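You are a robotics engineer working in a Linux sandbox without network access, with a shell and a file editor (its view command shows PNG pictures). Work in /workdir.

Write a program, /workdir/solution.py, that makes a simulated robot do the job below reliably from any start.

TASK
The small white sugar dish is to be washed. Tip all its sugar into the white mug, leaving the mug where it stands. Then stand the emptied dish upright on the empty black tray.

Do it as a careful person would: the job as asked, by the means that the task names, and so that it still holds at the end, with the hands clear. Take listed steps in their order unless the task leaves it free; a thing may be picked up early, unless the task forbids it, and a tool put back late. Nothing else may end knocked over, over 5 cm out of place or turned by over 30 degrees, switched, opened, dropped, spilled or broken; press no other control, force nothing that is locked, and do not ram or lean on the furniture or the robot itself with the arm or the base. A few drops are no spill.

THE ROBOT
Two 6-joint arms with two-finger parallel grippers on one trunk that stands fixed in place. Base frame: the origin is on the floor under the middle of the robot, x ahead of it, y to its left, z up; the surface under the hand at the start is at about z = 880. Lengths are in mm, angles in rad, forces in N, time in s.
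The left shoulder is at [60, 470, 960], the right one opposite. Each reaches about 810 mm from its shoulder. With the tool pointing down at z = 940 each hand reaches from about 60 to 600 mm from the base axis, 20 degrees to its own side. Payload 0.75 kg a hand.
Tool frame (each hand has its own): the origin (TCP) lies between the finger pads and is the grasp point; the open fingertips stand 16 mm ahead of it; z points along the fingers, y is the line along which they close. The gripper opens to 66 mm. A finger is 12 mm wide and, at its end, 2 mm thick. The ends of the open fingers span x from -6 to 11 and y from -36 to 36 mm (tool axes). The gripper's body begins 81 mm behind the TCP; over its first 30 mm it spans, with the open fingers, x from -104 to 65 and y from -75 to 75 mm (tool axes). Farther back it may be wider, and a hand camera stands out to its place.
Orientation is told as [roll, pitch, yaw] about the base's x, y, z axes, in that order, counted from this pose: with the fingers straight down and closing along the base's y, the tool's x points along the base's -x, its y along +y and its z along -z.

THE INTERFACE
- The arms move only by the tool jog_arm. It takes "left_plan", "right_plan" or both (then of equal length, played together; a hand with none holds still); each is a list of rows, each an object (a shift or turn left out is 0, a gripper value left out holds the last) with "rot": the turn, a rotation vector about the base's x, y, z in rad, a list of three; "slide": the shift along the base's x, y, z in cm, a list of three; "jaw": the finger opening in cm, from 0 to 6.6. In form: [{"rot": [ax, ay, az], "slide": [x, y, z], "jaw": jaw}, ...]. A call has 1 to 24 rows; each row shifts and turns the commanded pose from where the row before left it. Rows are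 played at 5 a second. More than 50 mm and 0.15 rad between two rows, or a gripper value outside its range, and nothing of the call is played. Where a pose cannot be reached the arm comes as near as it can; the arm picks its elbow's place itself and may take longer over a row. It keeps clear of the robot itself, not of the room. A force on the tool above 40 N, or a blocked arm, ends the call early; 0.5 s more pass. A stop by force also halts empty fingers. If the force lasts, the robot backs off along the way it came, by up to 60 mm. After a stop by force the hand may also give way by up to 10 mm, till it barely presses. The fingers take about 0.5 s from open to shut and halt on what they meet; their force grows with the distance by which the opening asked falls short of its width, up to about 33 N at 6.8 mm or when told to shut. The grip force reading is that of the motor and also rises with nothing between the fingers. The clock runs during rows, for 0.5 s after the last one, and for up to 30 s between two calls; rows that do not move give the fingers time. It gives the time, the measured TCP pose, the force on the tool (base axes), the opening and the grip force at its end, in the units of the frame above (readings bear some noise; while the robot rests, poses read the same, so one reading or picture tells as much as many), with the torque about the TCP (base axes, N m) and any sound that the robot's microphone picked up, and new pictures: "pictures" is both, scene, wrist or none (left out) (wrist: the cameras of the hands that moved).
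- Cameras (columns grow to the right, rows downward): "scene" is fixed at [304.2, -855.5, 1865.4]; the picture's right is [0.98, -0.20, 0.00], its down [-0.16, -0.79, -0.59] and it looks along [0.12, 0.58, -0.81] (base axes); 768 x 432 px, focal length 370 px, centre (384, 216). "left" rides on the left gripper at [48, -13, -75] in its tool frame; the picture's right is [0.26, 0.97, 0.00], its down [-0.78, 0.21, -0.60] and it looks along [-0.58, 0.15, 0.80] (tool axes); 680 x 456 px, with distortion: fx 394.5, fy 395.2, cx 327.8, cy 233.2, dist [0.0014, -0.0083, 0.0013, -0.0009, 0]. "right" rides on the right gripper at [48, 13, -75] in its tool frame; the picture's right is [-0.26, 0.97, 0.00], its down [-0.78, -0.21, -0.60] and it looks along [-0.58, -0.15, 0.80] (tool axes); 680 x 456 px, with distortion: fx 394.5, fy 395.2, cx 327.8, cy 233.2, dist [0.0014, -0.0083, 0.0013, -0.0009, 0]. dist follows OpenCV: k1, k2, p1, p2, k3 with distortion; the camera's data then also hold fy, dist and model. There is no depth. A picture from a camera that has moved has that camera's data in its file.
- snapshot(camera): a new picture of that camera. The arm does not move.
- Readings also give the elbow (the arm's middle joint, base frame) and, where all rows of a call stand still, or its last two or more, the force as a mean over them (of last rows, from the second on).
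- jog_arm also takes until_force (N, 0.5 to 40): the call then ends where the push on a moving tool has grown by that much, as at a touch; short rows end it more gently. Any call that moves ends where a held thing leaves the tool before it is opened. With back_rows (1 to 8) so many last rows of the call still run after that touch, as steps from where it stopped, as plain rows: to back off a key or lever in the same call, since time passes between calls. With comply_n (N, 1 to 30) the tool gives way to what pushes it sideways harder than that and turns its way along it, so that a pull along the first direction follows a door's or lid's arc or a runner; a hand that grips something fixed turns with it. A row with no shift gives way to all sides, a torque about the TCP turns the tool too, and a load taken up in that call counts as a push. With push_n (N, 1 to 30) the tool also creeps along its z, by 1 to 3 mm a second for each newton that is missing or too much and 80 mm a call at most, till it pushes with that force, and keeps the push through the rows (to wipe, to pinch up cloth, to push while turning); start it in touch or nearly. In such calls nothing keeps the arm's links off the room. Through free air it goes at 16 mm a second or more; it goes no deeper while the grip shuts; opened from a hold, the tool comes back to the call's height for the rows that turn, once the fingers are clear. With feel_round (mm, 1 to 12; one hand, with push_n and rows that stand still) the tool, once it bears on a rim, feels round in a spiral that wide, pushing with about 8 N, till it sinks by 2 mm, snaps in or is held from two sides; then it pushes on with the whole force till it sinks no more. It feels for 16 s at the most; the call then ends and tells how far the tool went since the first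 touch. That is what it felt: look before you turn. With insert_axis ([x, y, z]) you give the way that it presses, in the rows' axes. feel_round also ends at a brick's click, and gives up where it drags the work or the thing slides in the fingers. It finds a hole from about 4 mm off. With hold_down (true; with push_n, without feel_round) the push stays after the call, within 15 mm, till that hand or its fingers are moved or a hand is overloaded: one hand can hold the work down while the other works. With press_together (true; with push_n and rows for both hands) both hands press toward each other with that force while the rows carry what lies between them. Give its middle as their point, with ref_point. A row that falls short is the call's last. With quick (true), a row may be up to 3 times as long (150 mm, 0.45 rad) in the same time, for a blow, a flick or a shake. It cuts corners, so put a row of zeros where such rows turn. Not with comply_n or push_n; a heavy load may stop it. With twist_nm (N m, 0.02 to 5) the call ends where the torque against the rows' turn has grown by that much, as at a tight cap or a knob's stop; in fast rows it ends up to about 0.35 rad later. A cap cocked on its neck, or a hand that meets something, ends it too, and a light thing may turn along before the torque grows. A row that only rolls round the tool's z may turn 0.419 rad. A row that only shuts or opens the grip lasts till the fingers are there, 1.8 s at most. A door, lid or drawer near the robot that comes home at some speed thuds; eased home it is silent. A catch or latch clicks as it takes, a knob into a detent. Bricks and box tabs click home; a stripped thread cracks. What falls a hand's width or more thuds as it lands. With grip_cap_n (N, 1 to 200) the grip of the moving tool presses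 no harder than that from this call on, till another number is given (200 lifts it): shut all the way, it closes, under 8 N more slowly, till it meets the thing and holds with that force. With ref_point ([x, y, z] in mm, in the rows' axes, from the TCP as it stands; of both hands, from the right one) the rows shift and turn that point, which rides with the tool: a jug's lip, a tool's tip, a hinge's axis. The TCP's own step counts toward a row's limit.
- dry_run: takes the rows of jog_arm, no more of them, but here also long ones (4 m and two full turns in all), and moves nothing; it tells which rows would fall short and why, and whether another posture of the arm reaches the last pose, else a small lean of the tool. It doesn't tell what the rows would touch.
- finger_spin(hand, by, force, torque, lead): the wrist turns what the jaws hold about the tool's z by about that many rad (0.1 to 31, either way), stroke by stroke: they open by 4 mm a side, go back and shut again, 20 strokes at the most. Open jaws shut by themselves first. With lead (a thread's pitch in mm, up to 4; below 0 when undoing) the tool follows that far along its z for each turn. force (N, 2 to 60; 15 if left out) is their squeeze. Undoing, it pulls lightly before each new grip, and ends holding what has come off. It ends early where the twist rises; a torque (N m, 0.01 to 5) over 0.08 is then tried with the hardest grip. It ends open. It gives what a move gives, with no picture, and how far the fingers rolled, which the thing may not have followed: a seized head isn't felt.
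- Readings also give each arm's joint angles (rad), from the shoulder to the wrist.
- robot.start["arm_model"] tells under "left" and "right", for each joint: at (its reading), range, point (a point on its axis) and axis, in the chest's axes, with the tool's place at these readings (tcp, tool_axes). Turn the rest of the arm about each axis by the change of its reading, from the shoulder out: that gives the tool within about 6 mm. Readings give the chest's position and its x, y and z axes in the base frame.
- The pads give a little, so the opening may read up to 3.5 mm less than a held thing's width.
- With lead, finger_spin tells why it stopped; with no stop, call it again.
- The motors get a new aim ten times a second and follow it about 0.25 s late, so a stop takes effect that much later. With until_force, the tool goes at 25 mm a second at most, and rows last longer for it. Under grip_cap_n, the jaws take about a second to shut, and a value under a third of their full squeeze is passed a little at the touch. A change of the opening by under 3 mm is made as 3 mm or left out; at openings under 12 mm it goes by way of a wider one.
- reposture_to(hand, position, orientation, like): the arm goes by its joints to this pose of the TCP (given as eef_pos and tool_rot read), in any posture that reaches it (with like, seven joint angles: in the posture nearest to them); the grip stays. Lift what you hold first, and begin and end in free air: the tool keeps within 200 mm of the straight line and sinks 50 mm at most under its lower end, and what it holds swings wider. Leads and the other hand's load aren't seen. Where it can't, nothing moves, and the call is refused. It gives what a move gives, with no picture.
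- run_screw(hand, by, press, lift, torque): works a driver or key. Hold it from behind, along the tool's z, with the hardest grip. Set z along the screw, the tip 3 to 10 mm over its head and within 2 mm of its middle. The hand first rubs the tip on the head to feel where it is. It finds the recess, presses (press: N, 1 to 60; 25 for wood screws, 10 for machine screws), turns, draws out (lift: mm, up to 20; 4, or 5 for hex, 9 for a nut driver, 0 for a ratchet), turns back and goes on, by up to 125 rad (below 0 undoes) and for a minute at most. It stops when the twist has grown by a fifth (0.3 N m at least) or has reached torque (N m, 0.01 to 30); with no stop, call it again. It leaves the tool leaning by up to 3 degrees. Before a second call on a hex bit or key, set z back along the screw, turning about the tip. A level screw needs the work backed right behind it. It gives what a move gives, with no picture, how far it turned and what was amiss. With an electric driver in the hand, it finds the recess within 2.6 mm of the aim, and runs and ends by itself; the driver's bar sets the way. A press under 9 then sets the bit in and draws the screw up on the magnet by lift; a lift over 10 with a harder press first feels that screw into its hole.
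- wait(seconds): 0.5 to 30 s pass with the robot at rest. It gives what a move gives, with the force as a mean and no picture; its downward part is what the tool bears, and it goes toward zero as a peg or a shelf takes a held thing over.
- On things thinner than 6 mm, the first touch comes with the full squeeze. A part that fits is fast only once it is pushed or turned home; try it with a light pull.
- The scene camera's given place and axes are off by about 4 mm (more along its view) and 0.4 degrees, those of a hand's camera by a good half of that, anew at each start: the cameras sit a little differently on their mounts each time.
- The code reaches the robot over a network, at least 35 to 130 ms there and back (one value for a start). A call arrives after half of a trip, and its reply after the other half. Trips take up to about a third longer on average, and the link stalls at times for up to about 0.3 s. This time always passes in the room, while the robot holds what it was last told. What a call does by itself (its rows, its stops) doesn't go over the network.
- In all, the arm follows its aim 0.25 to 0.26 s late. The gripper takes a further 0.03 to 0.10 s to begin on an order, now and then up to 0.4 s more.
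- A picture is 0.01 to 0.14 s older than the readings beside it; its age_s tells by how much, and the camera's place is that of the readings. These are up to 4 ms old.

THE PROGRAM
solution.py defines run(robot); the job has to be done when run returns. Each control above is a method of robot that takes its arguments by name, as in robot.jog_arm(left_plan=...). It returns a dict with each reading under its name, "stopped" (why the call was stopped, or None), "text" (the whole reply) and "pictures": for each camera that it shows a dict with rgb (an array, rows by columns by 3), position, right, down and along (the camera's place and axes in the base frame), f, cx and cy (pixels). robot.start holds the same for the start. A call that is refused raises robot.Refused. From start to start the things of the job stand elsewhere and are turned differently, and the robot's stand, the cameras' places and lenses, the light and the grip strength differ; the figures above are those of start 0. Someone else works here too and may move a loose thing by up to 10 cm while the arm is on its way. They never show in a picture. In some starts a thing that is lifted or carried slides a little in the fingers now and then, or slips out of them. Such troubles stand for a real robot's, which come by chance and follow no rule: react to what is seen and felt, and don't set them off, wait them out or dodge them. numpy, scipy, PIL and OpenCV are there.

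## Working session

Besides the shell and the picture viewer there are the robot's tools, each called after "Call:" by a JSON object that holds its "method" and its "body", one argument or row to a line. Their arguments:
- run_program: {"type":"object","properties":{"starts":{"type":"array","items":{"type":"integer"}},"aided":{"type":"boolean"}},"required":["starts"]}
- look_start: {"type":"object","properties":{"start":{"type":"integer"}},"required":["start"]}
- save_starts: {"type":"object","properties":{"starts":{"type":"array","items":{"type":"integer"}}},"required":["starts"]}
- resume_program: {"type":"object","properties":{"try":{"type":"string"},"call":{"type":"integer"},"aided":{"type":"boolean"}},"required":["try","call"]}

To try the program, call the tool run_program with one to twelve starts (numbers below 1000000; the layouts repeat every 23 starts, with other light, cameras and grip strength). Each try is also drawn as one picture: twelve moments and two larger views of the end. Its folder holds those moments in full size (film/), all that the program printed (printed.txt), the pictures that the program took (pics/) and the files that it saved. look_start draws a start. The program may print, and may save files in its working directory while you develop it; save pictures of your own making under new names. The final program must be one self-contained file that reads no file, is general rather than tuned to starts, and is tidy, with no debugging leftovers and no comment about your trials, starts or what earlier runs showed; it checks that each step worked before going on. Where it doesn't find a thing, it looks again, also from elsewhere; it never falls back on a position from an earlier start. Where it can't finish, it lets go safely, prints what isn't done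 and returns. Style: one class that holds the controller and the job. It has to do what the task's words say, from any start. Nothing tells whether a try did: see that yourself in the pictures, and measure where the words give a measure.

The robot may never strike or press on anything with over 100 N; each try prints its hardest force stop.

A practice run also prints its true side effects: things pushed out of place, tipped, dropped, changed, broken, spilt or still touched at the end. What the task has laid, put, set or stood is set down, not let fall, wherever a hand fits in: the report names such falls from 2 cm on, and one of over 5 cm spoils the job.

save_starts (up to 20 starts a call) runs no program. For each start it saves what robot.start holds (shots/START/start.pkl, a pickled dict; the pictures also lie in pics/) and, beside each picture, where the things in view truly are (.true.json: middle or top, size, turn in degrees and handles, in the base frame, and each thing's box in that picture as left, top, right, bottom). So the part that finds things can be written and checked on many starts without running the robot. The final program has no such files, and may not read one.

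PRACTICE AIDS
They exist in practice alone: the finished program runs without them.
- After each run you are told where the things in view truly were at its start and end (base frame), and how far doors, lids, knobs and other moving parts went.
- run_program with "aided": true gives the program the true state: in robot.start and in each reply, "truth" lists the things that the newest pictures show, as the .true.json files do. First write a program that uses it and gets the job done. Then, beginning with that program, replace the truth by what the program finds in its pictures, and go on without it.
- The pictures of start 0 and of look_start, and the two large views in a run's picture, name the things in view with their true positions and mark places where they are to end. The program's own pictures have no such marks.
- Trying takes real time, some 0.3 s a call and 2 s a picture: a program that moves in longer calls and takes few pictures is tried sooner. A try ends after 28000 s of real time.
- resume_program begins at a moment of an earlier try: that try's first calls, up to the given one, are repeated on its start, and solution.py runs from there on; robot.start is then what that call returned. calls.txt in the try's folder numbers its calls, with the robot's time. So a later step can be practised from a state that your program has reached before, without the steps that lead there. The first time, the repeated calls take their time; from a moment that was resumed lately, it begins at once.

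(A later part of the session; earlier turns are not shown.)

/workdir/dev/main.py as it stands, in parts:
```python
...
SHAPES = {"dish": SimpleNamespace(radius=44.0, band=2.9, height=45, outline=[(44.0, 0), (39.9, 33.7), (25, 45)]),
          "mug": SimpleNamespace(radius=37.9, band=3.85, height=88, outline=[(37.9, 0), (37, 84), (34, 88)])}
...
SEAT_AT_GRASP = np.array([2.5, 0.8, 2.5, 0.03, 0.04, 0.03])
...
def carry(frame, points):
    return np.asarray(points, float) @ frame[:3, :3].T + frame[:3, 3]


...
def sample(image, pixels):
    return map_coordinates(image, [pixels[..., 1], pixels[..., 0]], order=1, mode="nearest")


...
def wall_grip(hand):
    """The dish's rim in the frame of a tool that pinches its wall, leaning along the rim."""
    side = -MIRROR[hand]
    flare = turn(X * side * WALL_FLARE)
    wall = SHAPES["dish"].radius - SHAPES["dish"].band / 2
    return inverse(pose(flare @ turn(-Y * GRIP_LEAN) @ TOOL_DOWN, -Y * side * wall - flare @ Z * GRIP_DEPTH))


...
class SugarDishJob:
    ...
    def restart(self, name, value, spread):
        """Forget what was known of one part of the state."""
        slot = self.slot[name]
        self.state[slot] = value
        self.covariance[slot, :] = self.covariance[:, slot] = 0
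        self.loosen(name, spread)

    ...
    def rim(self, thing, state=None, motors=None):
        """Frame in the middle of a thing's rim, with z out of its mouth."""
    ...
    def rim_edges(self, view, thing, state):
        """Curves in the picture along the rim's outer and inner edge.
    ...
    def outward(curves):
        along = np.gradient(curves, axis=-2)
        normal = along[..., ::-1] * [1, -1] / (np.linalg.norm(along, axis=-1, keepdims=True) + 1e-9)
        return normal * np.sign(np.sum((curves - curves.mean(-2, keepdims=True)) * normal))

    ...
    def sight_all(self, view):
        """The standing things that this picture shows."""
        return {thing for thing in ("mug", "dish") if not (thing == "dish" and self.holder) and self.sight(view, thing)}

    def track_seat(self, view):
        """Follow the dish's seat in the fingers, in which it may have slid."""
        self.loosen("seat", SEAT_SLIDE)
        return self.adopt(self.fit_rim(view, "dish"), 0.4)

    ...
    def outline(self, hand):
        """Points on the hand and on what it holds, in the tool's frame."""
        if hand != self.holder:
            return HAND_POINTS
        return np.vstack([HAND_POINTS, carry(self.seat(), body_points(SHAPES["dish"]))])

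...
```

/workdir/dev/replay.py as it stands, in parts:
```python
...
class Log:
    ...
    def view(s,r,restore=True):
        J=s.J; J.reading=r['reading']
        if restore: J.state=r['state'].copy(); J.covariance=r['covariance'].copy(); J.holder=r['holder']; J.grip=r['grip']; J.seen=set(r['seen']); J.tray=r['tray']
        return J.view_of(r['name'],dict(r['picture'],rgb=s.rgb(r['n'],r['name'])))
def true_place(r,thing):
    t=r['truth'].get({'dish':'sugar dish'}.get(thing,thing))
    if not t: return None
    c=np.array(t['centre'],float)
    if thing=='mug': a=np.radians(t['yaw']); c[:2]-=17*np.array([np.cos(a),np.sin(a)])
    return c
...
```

View /tmp/s.png

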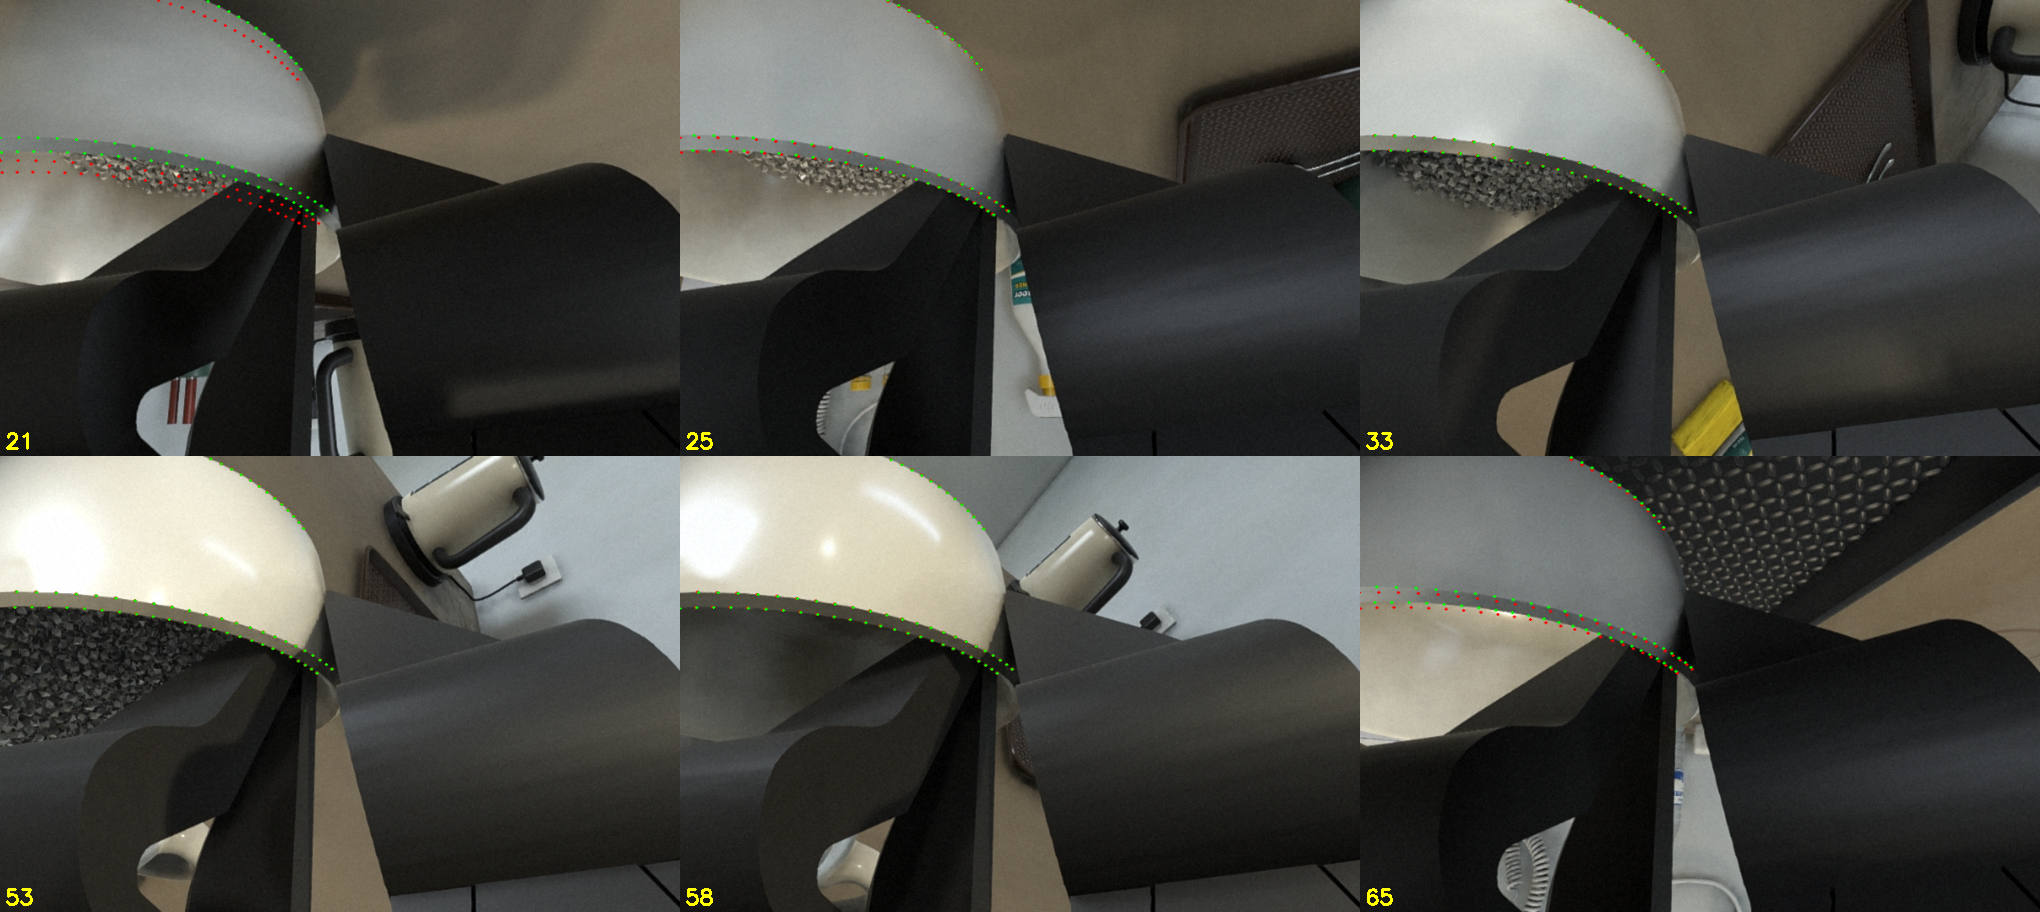

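```bash
cd /workdir/dev && cat > t17.py <<'EOF'
from replay import *
import main
from scipy.optimize import least_squares
np.set_printoptions(precision=2)
# in-hand edges, collected once, then shape constants fitted with a free pose per picture
data=[]
for d,last in (('008_start1',70),('008_start5',110)):
    L=Log(d); J=L.J
    for r in L.rec:
        if r['n']>last: break
        J.reading=r['reading']; J.tray=r['tray']
        if r['holder']!=J.holder:
            if r['holder']: J.grip,J.holder=wall_grip(r['holder']),r['holder']; J.restart('seat',np.zeros(6),SEAT_AT_GRASP)
            else: J.holder=None; J.restart('dish',[*true_place(r,'dish')[:2]+4,0],[8,8,.5])
        if r['name']==J.holder:
            v=L.view(r,False); J.track_seat(v)
            curves=J.rim_edges(v,'dish',J.state); normal=J.outward(curves); off=np.arange(-13,13.1,.25)
            prof=sample(v.grey,curves[:,:,None]+off[:,None]*normal[:,:,None]); rise=np.abs(4*gaussian_filter1d(prof,3,axis=2,order=1))
            peak=(rise>=np.roll(rise,1,2))&(rise>=np.roll(rise,-1,2)); rise=rise*peak*(np.abs(off)<=3)
            found=curves+off[rise.argmax(2)][...,None]*normal; w=np.all((curves>4)&(curves<[676,452]),-1)*np.clip((rise.max(2)/(sample(v.grey,found)+20)-.01)/.02,0,1)
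            data.append((d,r,v,found,normal,w,J.state.copy(),J.holder,J))
        elif J.holder is None and (r['n']>0 or r['name']=='scene'): J.sight_all(L.view(r,False))
sh=SHAPES['dish']
for rad,band,rs,ds in ((44,2.9,39.9,33.7),(44,2.9,39.4,33.7),(44,2.9,40.4,33.7),(43.7,2.5,39.7,33.5),(43.7,2.5,40.2,33.5),(43.7,2.5,39.2,33.5),(43.7,2.5,38.7,33.5)):
    sh.radius,sh.band,sh.outline[1]=rad,band,(rs,ds); print(rad,band,rs,ds)
    for d,r,v,found,normal,w,st,h,J in data[1:14:3]+data[14::5]:
        J.holder=h; J.grip=wall_grip(h); J.reading=r['reading']
        def res(x):
            s=st.copy(); s[J.slot['seat']]=x; return np.r_[(np.sum((J.rim_edges(v,'dish',s)-found)*normal,-1)*w).ravel(),x/SEAT_AT_GRASP*.7]
        o=least_squares(res,st[J.slot['seat']],loss='soft_l1',x_scale=SEAT_AT_GRASP); s=st.copy(); s[J.slot['seat']]=o.x; rim=J.rim('dish',s)
        m=res(o.x)[:-6].reshape(3,-1)
        print('  ',d,r['n'],h,'cost %.0f'%o.cost,m.sum(1)/w.sum(1),o.x*[1,1,1,57.3,57.3,57.3],carry(rim,-Z*22.5)-true_place(r,'dish'),'tilt %.1f/%d'%(np.degrees(np.arccos(rim[2,2])),r['truth']['sugar dish']['tilt']))
print(data[0][1]['truth']['sugar dish'],data[8][1]['truth']['sugar dish'])
EOF
python t17.py
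```

```text
44 2.9 39.9 33.7
   008_start1 25 right cost 29 [0.   0.15 0.18] [ 2.15  2.12 -2.84  2.82 -2.44 -0.1 ] [ 2.71 -1.    4.79] tilt 4.1/2
   008_start1 37 right cost 10 [ 0.   -0.03  0.02] [ 1.65  1.94 -1.88  2.24 -2.32  0.09] [ 6.46 -5.84  1.89] tilt 61.2/63
   008_start1 49 right cost 10 [ 0.01 -0.04  0.03] [ 1.62  2.04 -2.05  2.47 -2.49 -0.02] [ 6.3  -7.64  0.04] tilt 83.2/86
   008_start1 55 right cost 10 [ 0.   -0.06  0.03] [ 1.45  1.98 -1.72  2.56 -2.45  0.07] [ 5.82 -6.73 -2.63] tilt 103.0/105
   008_start1 65 right cost 13 [ 0.01 -0.02 -0.03] [ 1.68  1.76 -1.11  1.89 -2.57  0.15] [ 2.94 -1.32  3.92] tilt 8.6/7
   008_start5 16 left cost 56 [-0.02  0.04 -0.01] [ 1.96  0.24  2.41 -0.68  0.5   0.06] [ 4.58 -2.68 -3.01] tilt 1.0/3
   008_start5 60 right cost 27 [-0.03 -0.04  0.06] [ 2.53  2.57 -4.11  2.14 -3.83  0.57] [-3.01 -3.92  3.76] tilt 48.8/52
   008_start5 78 right cost 25 [ 0.03 -0.07  0.03] [ 2.42  2.74 -4.34  2.47 -4.28  0.32] [-2.33 -6.19  1.61] tilt 81.1/84
   008_start5 91 right cost 33 [-0.03 -0.04  0.03] [ 2.52  2.39 -3.48  2.22 -4.28  0.4 ] [-5.06  1.23  4.02] tilt 11.5/9
44 2.9 39.4 33.7
   008_start1 25 right cost 27 [0.01 0.2  0.13] [ 2.31  2.43 -3.18  2.54 -2.11  0.14] [ 2.34 -0.53  4.69] tilt 3.7/2
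   008_start1 37 right cost 10 [ 0.01  0.04 -0.02] [ 1.66  2.25 -2.12  2.03 -1.97  0.49] [ 6.2  -5.55  2.32] tilt 61.7/63
   008_start1 49 right cost 10 [ 0.01  0.03 -0.01] [ 1.69  2.35 -2.32  2.22 -2.16  0.31] [ 6.13 -7.53  0.58] tilt 83.7/86
   008_start1 55 right cost 9 [ 0.    0.01 -0.01] [ 1.51  2.28 -1.95  2.3  -2.09  0.42] [ 5.7  -6.74 -2.07] tilt 103.6/105
   008_start1 65 right cost 13 [ 0.01  0.05 -0.08] [ 1.71  2.05 -1.34  1.63 -2.21  0.53] [ 2.56 -0.96  3.69] tilt 8.1/7
   008_start5 16 left cost 56 [-0.08  0.04 -0.02] [ 1.92  0.08  2.54 -0.51  1.12 -0.53] [ 4.12 -2.68 -3.43] tilt 1.6/3
   008_start5 60 right cost 24 [0.   0.01 0.03] [ 2.74  2.87 -4.48  1.99 -3.47  0.83] [-3.42 -3.62  4.21] tilt 49.2/52
   008_start5 78 right cost 23 [0.07 0.01 0.  ] [ 2.64  3.03 -4.67  2.28 -3.9   0.54] [-2.63 -6.13  2.18] tilt 81.5/84
   008_start5 91 right cost 30 [-0.01  0.06 -0.01] [ 2.71  2.65 -3.72  2.02 -3.84  0.67] [-5.56  1.5   3.79] tilt 10.9/9
44 2.9 40.4 33.7
   008_start1 25 right cost 33 [-0.    0.07  0.23] [ 1.88  1.84 -2.49  3.21 -2.79 -0.21] [ 3.07 -1.43  4.96] tilt 4.6/2
   008_start1 37 right cost 13 [-0.   -0.09  0.07] [ 1.49  1.65 -1.58  2.56 -2.66 -0.15] [ 6.73 -6.15  1.48] tilt 60.7/63
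   008_start1 49 right cost 13 [ 0.   -0.11  0.07] [ 1.43  1.73 -1.72  2.83 -2.82 -0.19] [ 6.5  -7.78 -0.49] tilt 82.7/86
   008_start1 55 right cost 13 [-0.   -0.14  0.07] [ 1.26  1.7  -1.43  2.93 -2.81 -0.12] [ 5.96 -6.73 -3.19] tilt 102.5/105
   008_start1 65 right cost 16 [ 0.01 -0.1   0.02] [ 1.51  1.48 -0.82  2.24 -2.92 -0.08] [ 3.35 -1.65  4.16] tilt 9.1/7
   008_start5 16 left cost 57 [ 0.04  0.05 -0.  ] [ 1.94  0.4   2.33 -0.91 -0.13  0.58] [ 5.02 -2.67 -2.58] tilt 0.8/3
   008_start5 60 right cost 33 [-0.05 -0.11  0.09] [ 2.21  2.28 -3.7   2.42 -4.18  0.47] [-2.61 -4.23  3.34] tilt 48.4/52
   008_start5 78 right cost 30 [-0.01 -0.16  0.05] [ 2.1   2.45 -3.97  2.75 -4.67  0.21] [-2.02 -6.28  1.05] tilt 80.7/84
   008_start5 91 right cost 39 [-0.05 -0.14  0.06] [ 2.21  2.16 -3.23  2.56 -4.75  0.29] [-4.61  0.98  4.33] tilt 12.0/9
43.7 2.5 39.7 33.5
   008_start1 25 right cost 29 [-0.    0.25  0.11] [ 2.46  3.61 -6.68  4.73 -4.19 -0.06] [0.25 0.99 8.77] tilt 6.5/2
   008_start1 37 right cost 13 [-0.01  0.1  -0.04] [ 1.86  3.39 -5.6   4.16 -4.04  0.25] [ 5.88 -8.55  5.99] tilt 59.0/63
   008_start1 49 right cost 13 [-0.01  0.1  -0.04] [ 1.85  3.49 -5.8   4.38 -4.22  0.13] [  6.21 -11.67   2.99] tilt 80.9/86
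   008_start1 55 right cost 12 [-0.02  0.09 -0.04] [ 1.59  3.41 -5.38  4.51 -4.13  0.33] [  5.88 -11.41  -1.14] tilt 100.8/105
   008_start1 65 right cost 16 [-0.03  0.14 -0.11] [ 1.83  3.16 -4.79  3.82 -4.21  0.43] [0.05 0.38 7.52] tilt 10.9/7
   008_start5 16 left cost 59 [-0.21  0.2  -0.01] [ 1.99 -1.06 -0.33 -2.15 -1.   -0.19] [ 2.33 -2.84 -0.07] tilt 1.5/3
   008_start5 60 right cost 29 [-0.02  0.09  0.05] [ 3.28  4.12 -8.19  3.53 -5.91  0.18] [-3.9  -5.61  8.31] tilt 46.6/52
   008_start5 78 right cost 26 [0.05 0.12 0.01] [ 3.05  4.26 -8.31  3.95 -6.3   0.11] [-2.71 -9.99  4.71] tilt 78.9/84
   008_start5 91 right cost 34 [-0.04  0.16 -0.03] [ 3.02  3.89 -7.37  3.74 -6.24  0.36] [-7.98  3.14  7.4 ] tilt 13.8/9
43.7 2.5 40.2 33.5
   008_start1 25 right cost 30 [-0.01  0.2   0.17] [ 2.26  3.31 -6.35  5.05 -4.54 -0.26] [0.61 0.56 8.92] tilt 7.0/2
   008_start1 37 right cost 13 [-0.01  0.04  0.01] [ 1.79  3.1  -5.39  4.44 -4.42 -0.1 ] [ 6.13 -8.9   5.63] tilt 58.4/63
   008_start1 49 right cost 12 [-0.01  0.03  0.01] [ 1.75  3.21 -5.58  4.69 -4.59 -0.17] [  6.41 -11.87   2.5 ] tilt 80.4/86
   008_start1 55 right cost 12 [-0.01  0.02  0.01] [ 1.52  3.14 -5.21  4.82 -4.53 -0.  ] [  6.01 -11.5   -1.67] tilt 100.2/105
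   008_start1 65 right cost 15 [-0.02  0.06 -0.06] [ 1.77  2.89 -4.61  4.14 -4.61  0.08] [0.39 0.06 7.83] tilt 11.5/7
   008_start5 16 left cost 61 [-0.17  0.21  0.  ] [ 1.9  -0.92 -0.4  -2.47 -1.64  0.22] [ 2.74 -2.84  0.41] tilt 2.2/3
   008_start5 60 right cost 32 [-0.04  0.03  0.09] [ 2.9   3.84 -7.79  3.86 -6.3   0.16] [-3.5  -5.94  7.94] tilt 46.2/52
   008_start5 78 right cost 29 [0.02 0.04 0.04] [ 2.75  3.99 -8.01  4.22 -6.73 -0.02] [ -2.4  -10.13   4.19] tilt 78.4/84
   008_start5 91 right cost 36 [-0.07  0.08  0.02] [ 2.75  3.65 -7.15  4.02 -6.72  0.18] [-7.53  2.89  7.69] tilt 14.4/9
43.7 2.5 39.2 33.5
   008_start1 25 right cost 30 [-0.    0.28  0.05] [ 2.39  3.92 -6.9   4.65 -3.83  0.48] [-0.12  1.46  8.67] tilt 6.0/2
   008_start1 37 right cost 17 [-0.01  0.16 -0.09] [ 1.53  3.67 -5.58  4.21 -3.61  1.12] [ 5.63 -8.2   6.38] tilt 59.5/63
   008_start1 49 right cost 16 [-0.02  0.16 -0.08] [ 1.6   3.78 -5.83  4.35 -3.8   0.89] [  6.04 -11.48   3.49] tilt 81.5/86
   008_start1 55 right cost 15 [-0.03  0.16 -0.08] [ 1.25  3.67 -5.31  4.55 -3.68  1.24] [  5.76 -11.34  -0.58] tilt 101.4/105
   008_start1 65 right cost 19 [-0.04  0.21 -0.15] [ 1.53  3.43 -4.75  3.8  -3.77  1.26] [-0.28  0.71  7.21] tilt 10.3/7
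   008_start5 16 left cost 59 [-0.25  0.2  -0.02] [ 2.   -1.21 -0.21 -1.92 -0.36 -0.72] [ 1.9  -2.84 -0.54] tilt 0.9/3
   008_start5 60 right cost 29 [0.01 0.15 0.01] [ 3.37  4.41 -8.45  3.45 -5.5   0.59] [-4.3  -5.29  8.72] tilt 47.0/52
   008_start5 78 right cost 28 [ 0.07  0.2  -0.03] [ 2.86  4.51 -8.33  4.05 -5.79  0.89] [-3.01 -9.83  5.22] tilt 79.4/84
   008_start5 91 right cost 35 [-0.02  0.24 -0.07] [ 2.73  4.12 -7.33  3.91 -5.7   1.27] [-8.46  3.41  7.12] tilt 13.3/9
43.7 2.5 38.7 33.5
   008_start1 25 right cost 34 [-0.01  0.3  -0.02] [ 1.26  4.23 -6.54  5.53 -3.32  2.52] [-0.55  2.03  8.62] tilt 5.6/2
   008_start1 37 right cost 22 [-0.02  0.19 -0.1 ] [-2.77  3.97 -3.67  8.03 -2.84  7.8 ] [ 5.26 -7.89  7.66] tilt 59.7/63
   008_start1 49 right cost 21 [-0.02  0.19 -0.1 ] [-2.42  4.06 -4.03  7.85 -3.05  7.12] [  5.85 -11.58   4.72] tilt 81.7/86
   008_start1 55 right cost 20 [-0.05  0.18 -0.09] [-3.17  3.95 -3.37  8.47 -2.93  8.12] [  5.72 -11.95   0.7 ] tilt 101.6/105
   008_start1 65 right cost 24 [-0.05  0.23 -0.17] [-2.75  3.66 -2.83  7.52 -2.97  7.91] [-1.19  1.63  7.2 ] tilt 10.0/7
   008_start5 16 left cost 59 [-0.28  0.2  -0.03] [ 1.84 -1.36  0.   -1.89  0.28 -1.49] [ 1.45 -2.84 -0.96] tilt 0.7/3
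   008_start5 60 right cost 34 [ 0.02  0.18 -0.02] [ 0.07  4.63 -7.03  6.42 -4.64  5.82] [-4.86 -4.91  9.56] tilt 47.3/52
   008_start5 78 right cost 33 [ 0.08  0.22 -0.05] [-0.69  4.68 -6.84  7.22 -4.93  6.57] [-3.45 -9.95  6.3 ] tilt 79.6/84
   008_start5 91 right cost 40 [-0.01  0.27 -0.09] [-0.8   4.26 -5.86  7.09 -4.82  6.99] [-9.5   4.05  7.08] tilt 13.0/9
{'name': 'sugar dish', 'centre': [382.0, -13.0, 914.0], 'size': [88.0, 86.0, 45.0], 'yaw': 105.0, 'tilt': 1, 'foot_top_z': [891.0, 937.0]} {'name': 'sugar dish', 'centre': [374.0, -145.0, 1028.0], 'size': [88.0, 86.0, 45.0], 'yaw': 19.0, 'tilt': 88, 'foot_top_z': [971.0, 1085.0]}
```

```bash
cd /workdir/dev && sed -i 's/^for rad,band,rs,ds in .*/for rad,band,rs,ds in ((44.1,3.1,39.8,33.7),(44.1,3.2,39.8,33.7),(44.1,3.2,40.2,33.7),(44.1,3.3,39.8,33.7)):/' t17.py && python t17.py
```

```text
44.1 3.1 39.8 33.7
   008_start1 25 right cost 29 [0.01 0.11 0.19] [ 2.19  1.56 -1.33  1.84 -1.49 -0.07] [ 3.54 -1.65  2.98] tilt 2.9/2
   008_start1 37 right cost 10 [ 0.01 -0.06  0.03] [ 1.68  1.4  -0.38  1.27 -1.37  0.12] [ 6.52 -4.5   0.3 ] tilt 62.4/63
   008_start1 49 right cost 10 [ 0.01 -0.08  0.04] [ 1.66  1.49 -0.53  1.49 -1.53 -0.  ] [ 6.19 -5.81 -0.98] tilt 84.4/86
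   008_start1 55 right cost 10 [ 0.01 -0.1   0.04] [ 1.51  1.44 -0.22  1.57 -1.5   0.04] [ 5.68 -4.67 -3.  ] tilt 104.3/105
   008_start1 65 right cost 14 [ 0.03 -0.07 -0.02] [ 1.71  1.23  0.4   0.91 -1.64  0.15] [ 3.98 -1.91  2.2 ] tilt 7.3/7
   008_start5 16 left cost 56 [ 0.03 -0.02 -0.02] [ 1.78  0.76  3.81 -0.08  1.5  -0.33] [ 5.33 -2.62 -4.55] tilt 2.0/3
   008_start5 60 right cost 26 [-0.02 -0.07  0.06] [ 2.4   1.99 -2.48  1.37 -2.72  0.76] [-2.83 -2.98  1.94] tilt 50.0/52
   008_start5 78 right cost 25 [ 0.03 -0.11  0.03] [ 2.29  2.16 -2.69  1.68 -3.18  0.48] [-2.32 -4.42  0.51] tilt 82.3/84
   008_start5 91 right cost 33 [-0.02 -0.08  0.04] [ 2.46  1.82 -1.86  1.4  -3.19  0.49] [-4.01  0.52  2.37] tilt 10.2/9
44.1 3.2 39.8 33.7
   008_start1 25 right cost 30 [0.01 0.08 0.2 ] [ 2.19  1.24 -0.58  1.44 -1.11 -0.09] [ 3.98 -1.99  2.16] tilt 2.4/2
   008_start1 37 right cost 10 [ 0.02 -0.1   0.05] [ 1.69  1.08  0.36  0.86 -0.99  0.08] [ 6.6  -3.91 -0.47] tilt 62.9/63
   008_start1 49 right cost 11 [ 0.02 -0.11  0.05] [ 1.67  1.17  0.22  1.08 -1.15 -0.04] [ 6.17 -4.97 -1.5 ] tilt 84.9/86
   008_start1 55 right cost 11 [ 0.01 -0.14  0.06] [ 1.53  1.12  0.52  1.15 -1.13 -0.01] [ 5.64 -3.72 -3.22] tilt 104.7/105
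   008_start1 65 right cost 15 [ 0.03 -0.11  0.  ] [ 1.71  0.92  1.16  0.51 -1.27  0.12] [ 4.51 -2.2   1.42] tilt 6.8/7
   008_start5 16 left cost 56 [ 0.06 -0.05 -0.02] [ 1.74  1.07  4.45  0.18  1.88 -0.42] [ 5.73 -2.59 -5.21] tilt 2.4/3
   008_start5 60 right cost 27 [-0.02 -0.1   0.06] [ 2.33  1.65 -1.68  1.05 -2.26  0.8 ] [-2.7  -2.57  1.05] tilt 50.5/52
   008_start5 78 right cost 26 [ 0.02 -0.15  0.03] [ 2.22  1.82 -1.88  1.35 -2.73  0.52] [-2.29 -3.61 -0.05] tilt 82.8/84
   008_start5 91 right cost 35 [-0.02 -0.13  0.05] [ 2.43  1.49 -1.08  1.07 -2.76  0.48] [-3.48  0.17  1.64] tilt 9.6/9
44.1 3.2 40.2 33.7
   008_start1 25 right cost 33 [0.01 0.01 0.24] [ 2.02  1.   -0.29  1.71 -1.38 -0.22] [ 4.28 -2.35  2.26] tilt 2.8/2
   008_start1 37 right cost 13 [ 0.01 -0.15  0.08] [ 1.6   0.84  0.61  1.08 -1.26 -0.16] [ 6.82 -4.13 -0.84] tilt 62.5/63
   008_start1 49 right cost 14 [ 0.01 -0.17  0.08] [ 1.55  0.91  0.49  1.33 -1.41 -0.22] [ 6.33 -5.04 -1.95] tilt 84.5/86
   008_start1 55 right cost 14 [ 0.01 -0.2   0.09] [ 1.42  0.88  0.76  1.41 -1.4  -0.21] [ 5.75 -3.67 -3.68] tilt 104.3/105
   008_start1 65 right cost 18 [ 0.02 -0.17  0.03] [ 1.6   0.69  1.42  0.75 -1.54 -0.09] [ 4.87 -2.49  1.57] tilt 7.3/7
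   008_start5 16 left cost 56 [ 0.11 -0.04 -0.02] [1.77 1.22 4.4  0.06 1.4  0.06] [ 6.13 -2.59 -4.93] tilt 1.9/3
   008_start5 60 right cost 31 [-0.05 -0.15  0.09] [ 2.14  1.41 -1.36  1.2  -2.54  0.64] [-2.38 -2.81  0.67] tilt 50.2/52
   008_start5 78 right cost 30 [-0.01 -0.23  0.05] [ 2.02  1.58 -1.6   1.52 -3.03  0.37] [-2.04 -3.65 -0.52] tilt 82.5/84
   008_start5 91 right cost 40 [-0.04 -0.21  0.08] [ 2.22  1.28 -0.86  1.29 -3.11  0.33] [-3.09 -0.05  1.84] tilt 10.1/9
44.1 3.3 39.8 33.7
   008_start1 25 right cost 31 [0.02 0.04 0.21] [ 2.19  0.93  0.14  1.06 -0.75 -0.1 ] [ 4.4  -2.31  1.37] tilt 2.0/2
   008_start1 37 right cost 11 [ 0.02 -0.13  0.06] [ 1.7   0.78  1.08  0.47 -0.63  0.05] [ 6.66 -3.33 -1.22] tilt 63.4/63
   008_start1 49 right cost 12 [ 0.02 -0.15  0.06] [ 1.67  0.85  0.95  0.7  -0.78 -0.05] [ 6.15 -4.15 -2.  ] tilt 85.4/86
   008_start1 55 right cost 13 [ 0.02 -0.17  0.07] [ 1.55  0.82  1.24  0.76 -0.77 -0.05] [ 5.6  -2.79 -3.43] tilt 105.2/105
   008_start1 65 right cost 16 [ 0.04 -0.15  0.02] [ 1.7   0.62  1.9   0.13 -0.91  0.11] [ 5.03 -2.49  0.67] tilt 6.4/7
   008_start5 16 left cost 56 [ 0.08 -0.07 -0.02] [ 1.68  1.37  5.1   0.42  2.25 -0.53] [ 6.12 -2.56 -5.87] tilt 2.9/3
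   008_start5 60 right cost 28 [-0.03 -0.13  0.07] [ 2.28  1.32 -0.91  0.73 -1.83  0.84] [-2.59 -2.18  0.2 ] tilt 51.0/52
   008_start5 78 right cost 27 [ 0.01 -0.2   0.04] [ 2.17  1.49 -1.11  1.03 -2.3   0.55] [-2.25 -2.83 -0.59] tilt 83.3/84
   008_start5 91 right cost 36 [-0.02 -0.17  0.06] [ 2.41  1.17 -0.33  0.74 -2.34  0.47] [-2.98 -0.16  0.93] tilt 9.2/9
{'name': 'sugar dish', 'centre': [382.0, -13.0, 914.0], 'size': [88.0, 86.0, 45.0], 'yaw': 105.0, 'tilt': 1, 'foot_top_z': [891.0, 937.0]} {'name': 'sugar dish', 'centre': [374.0, -145.0, 1028.0], 'size': [88.0, 86.0, 45.0], 'yaw': 19.0, 'tilt': 88, 'foot_top_z': [971.0, 1085.0]}
```

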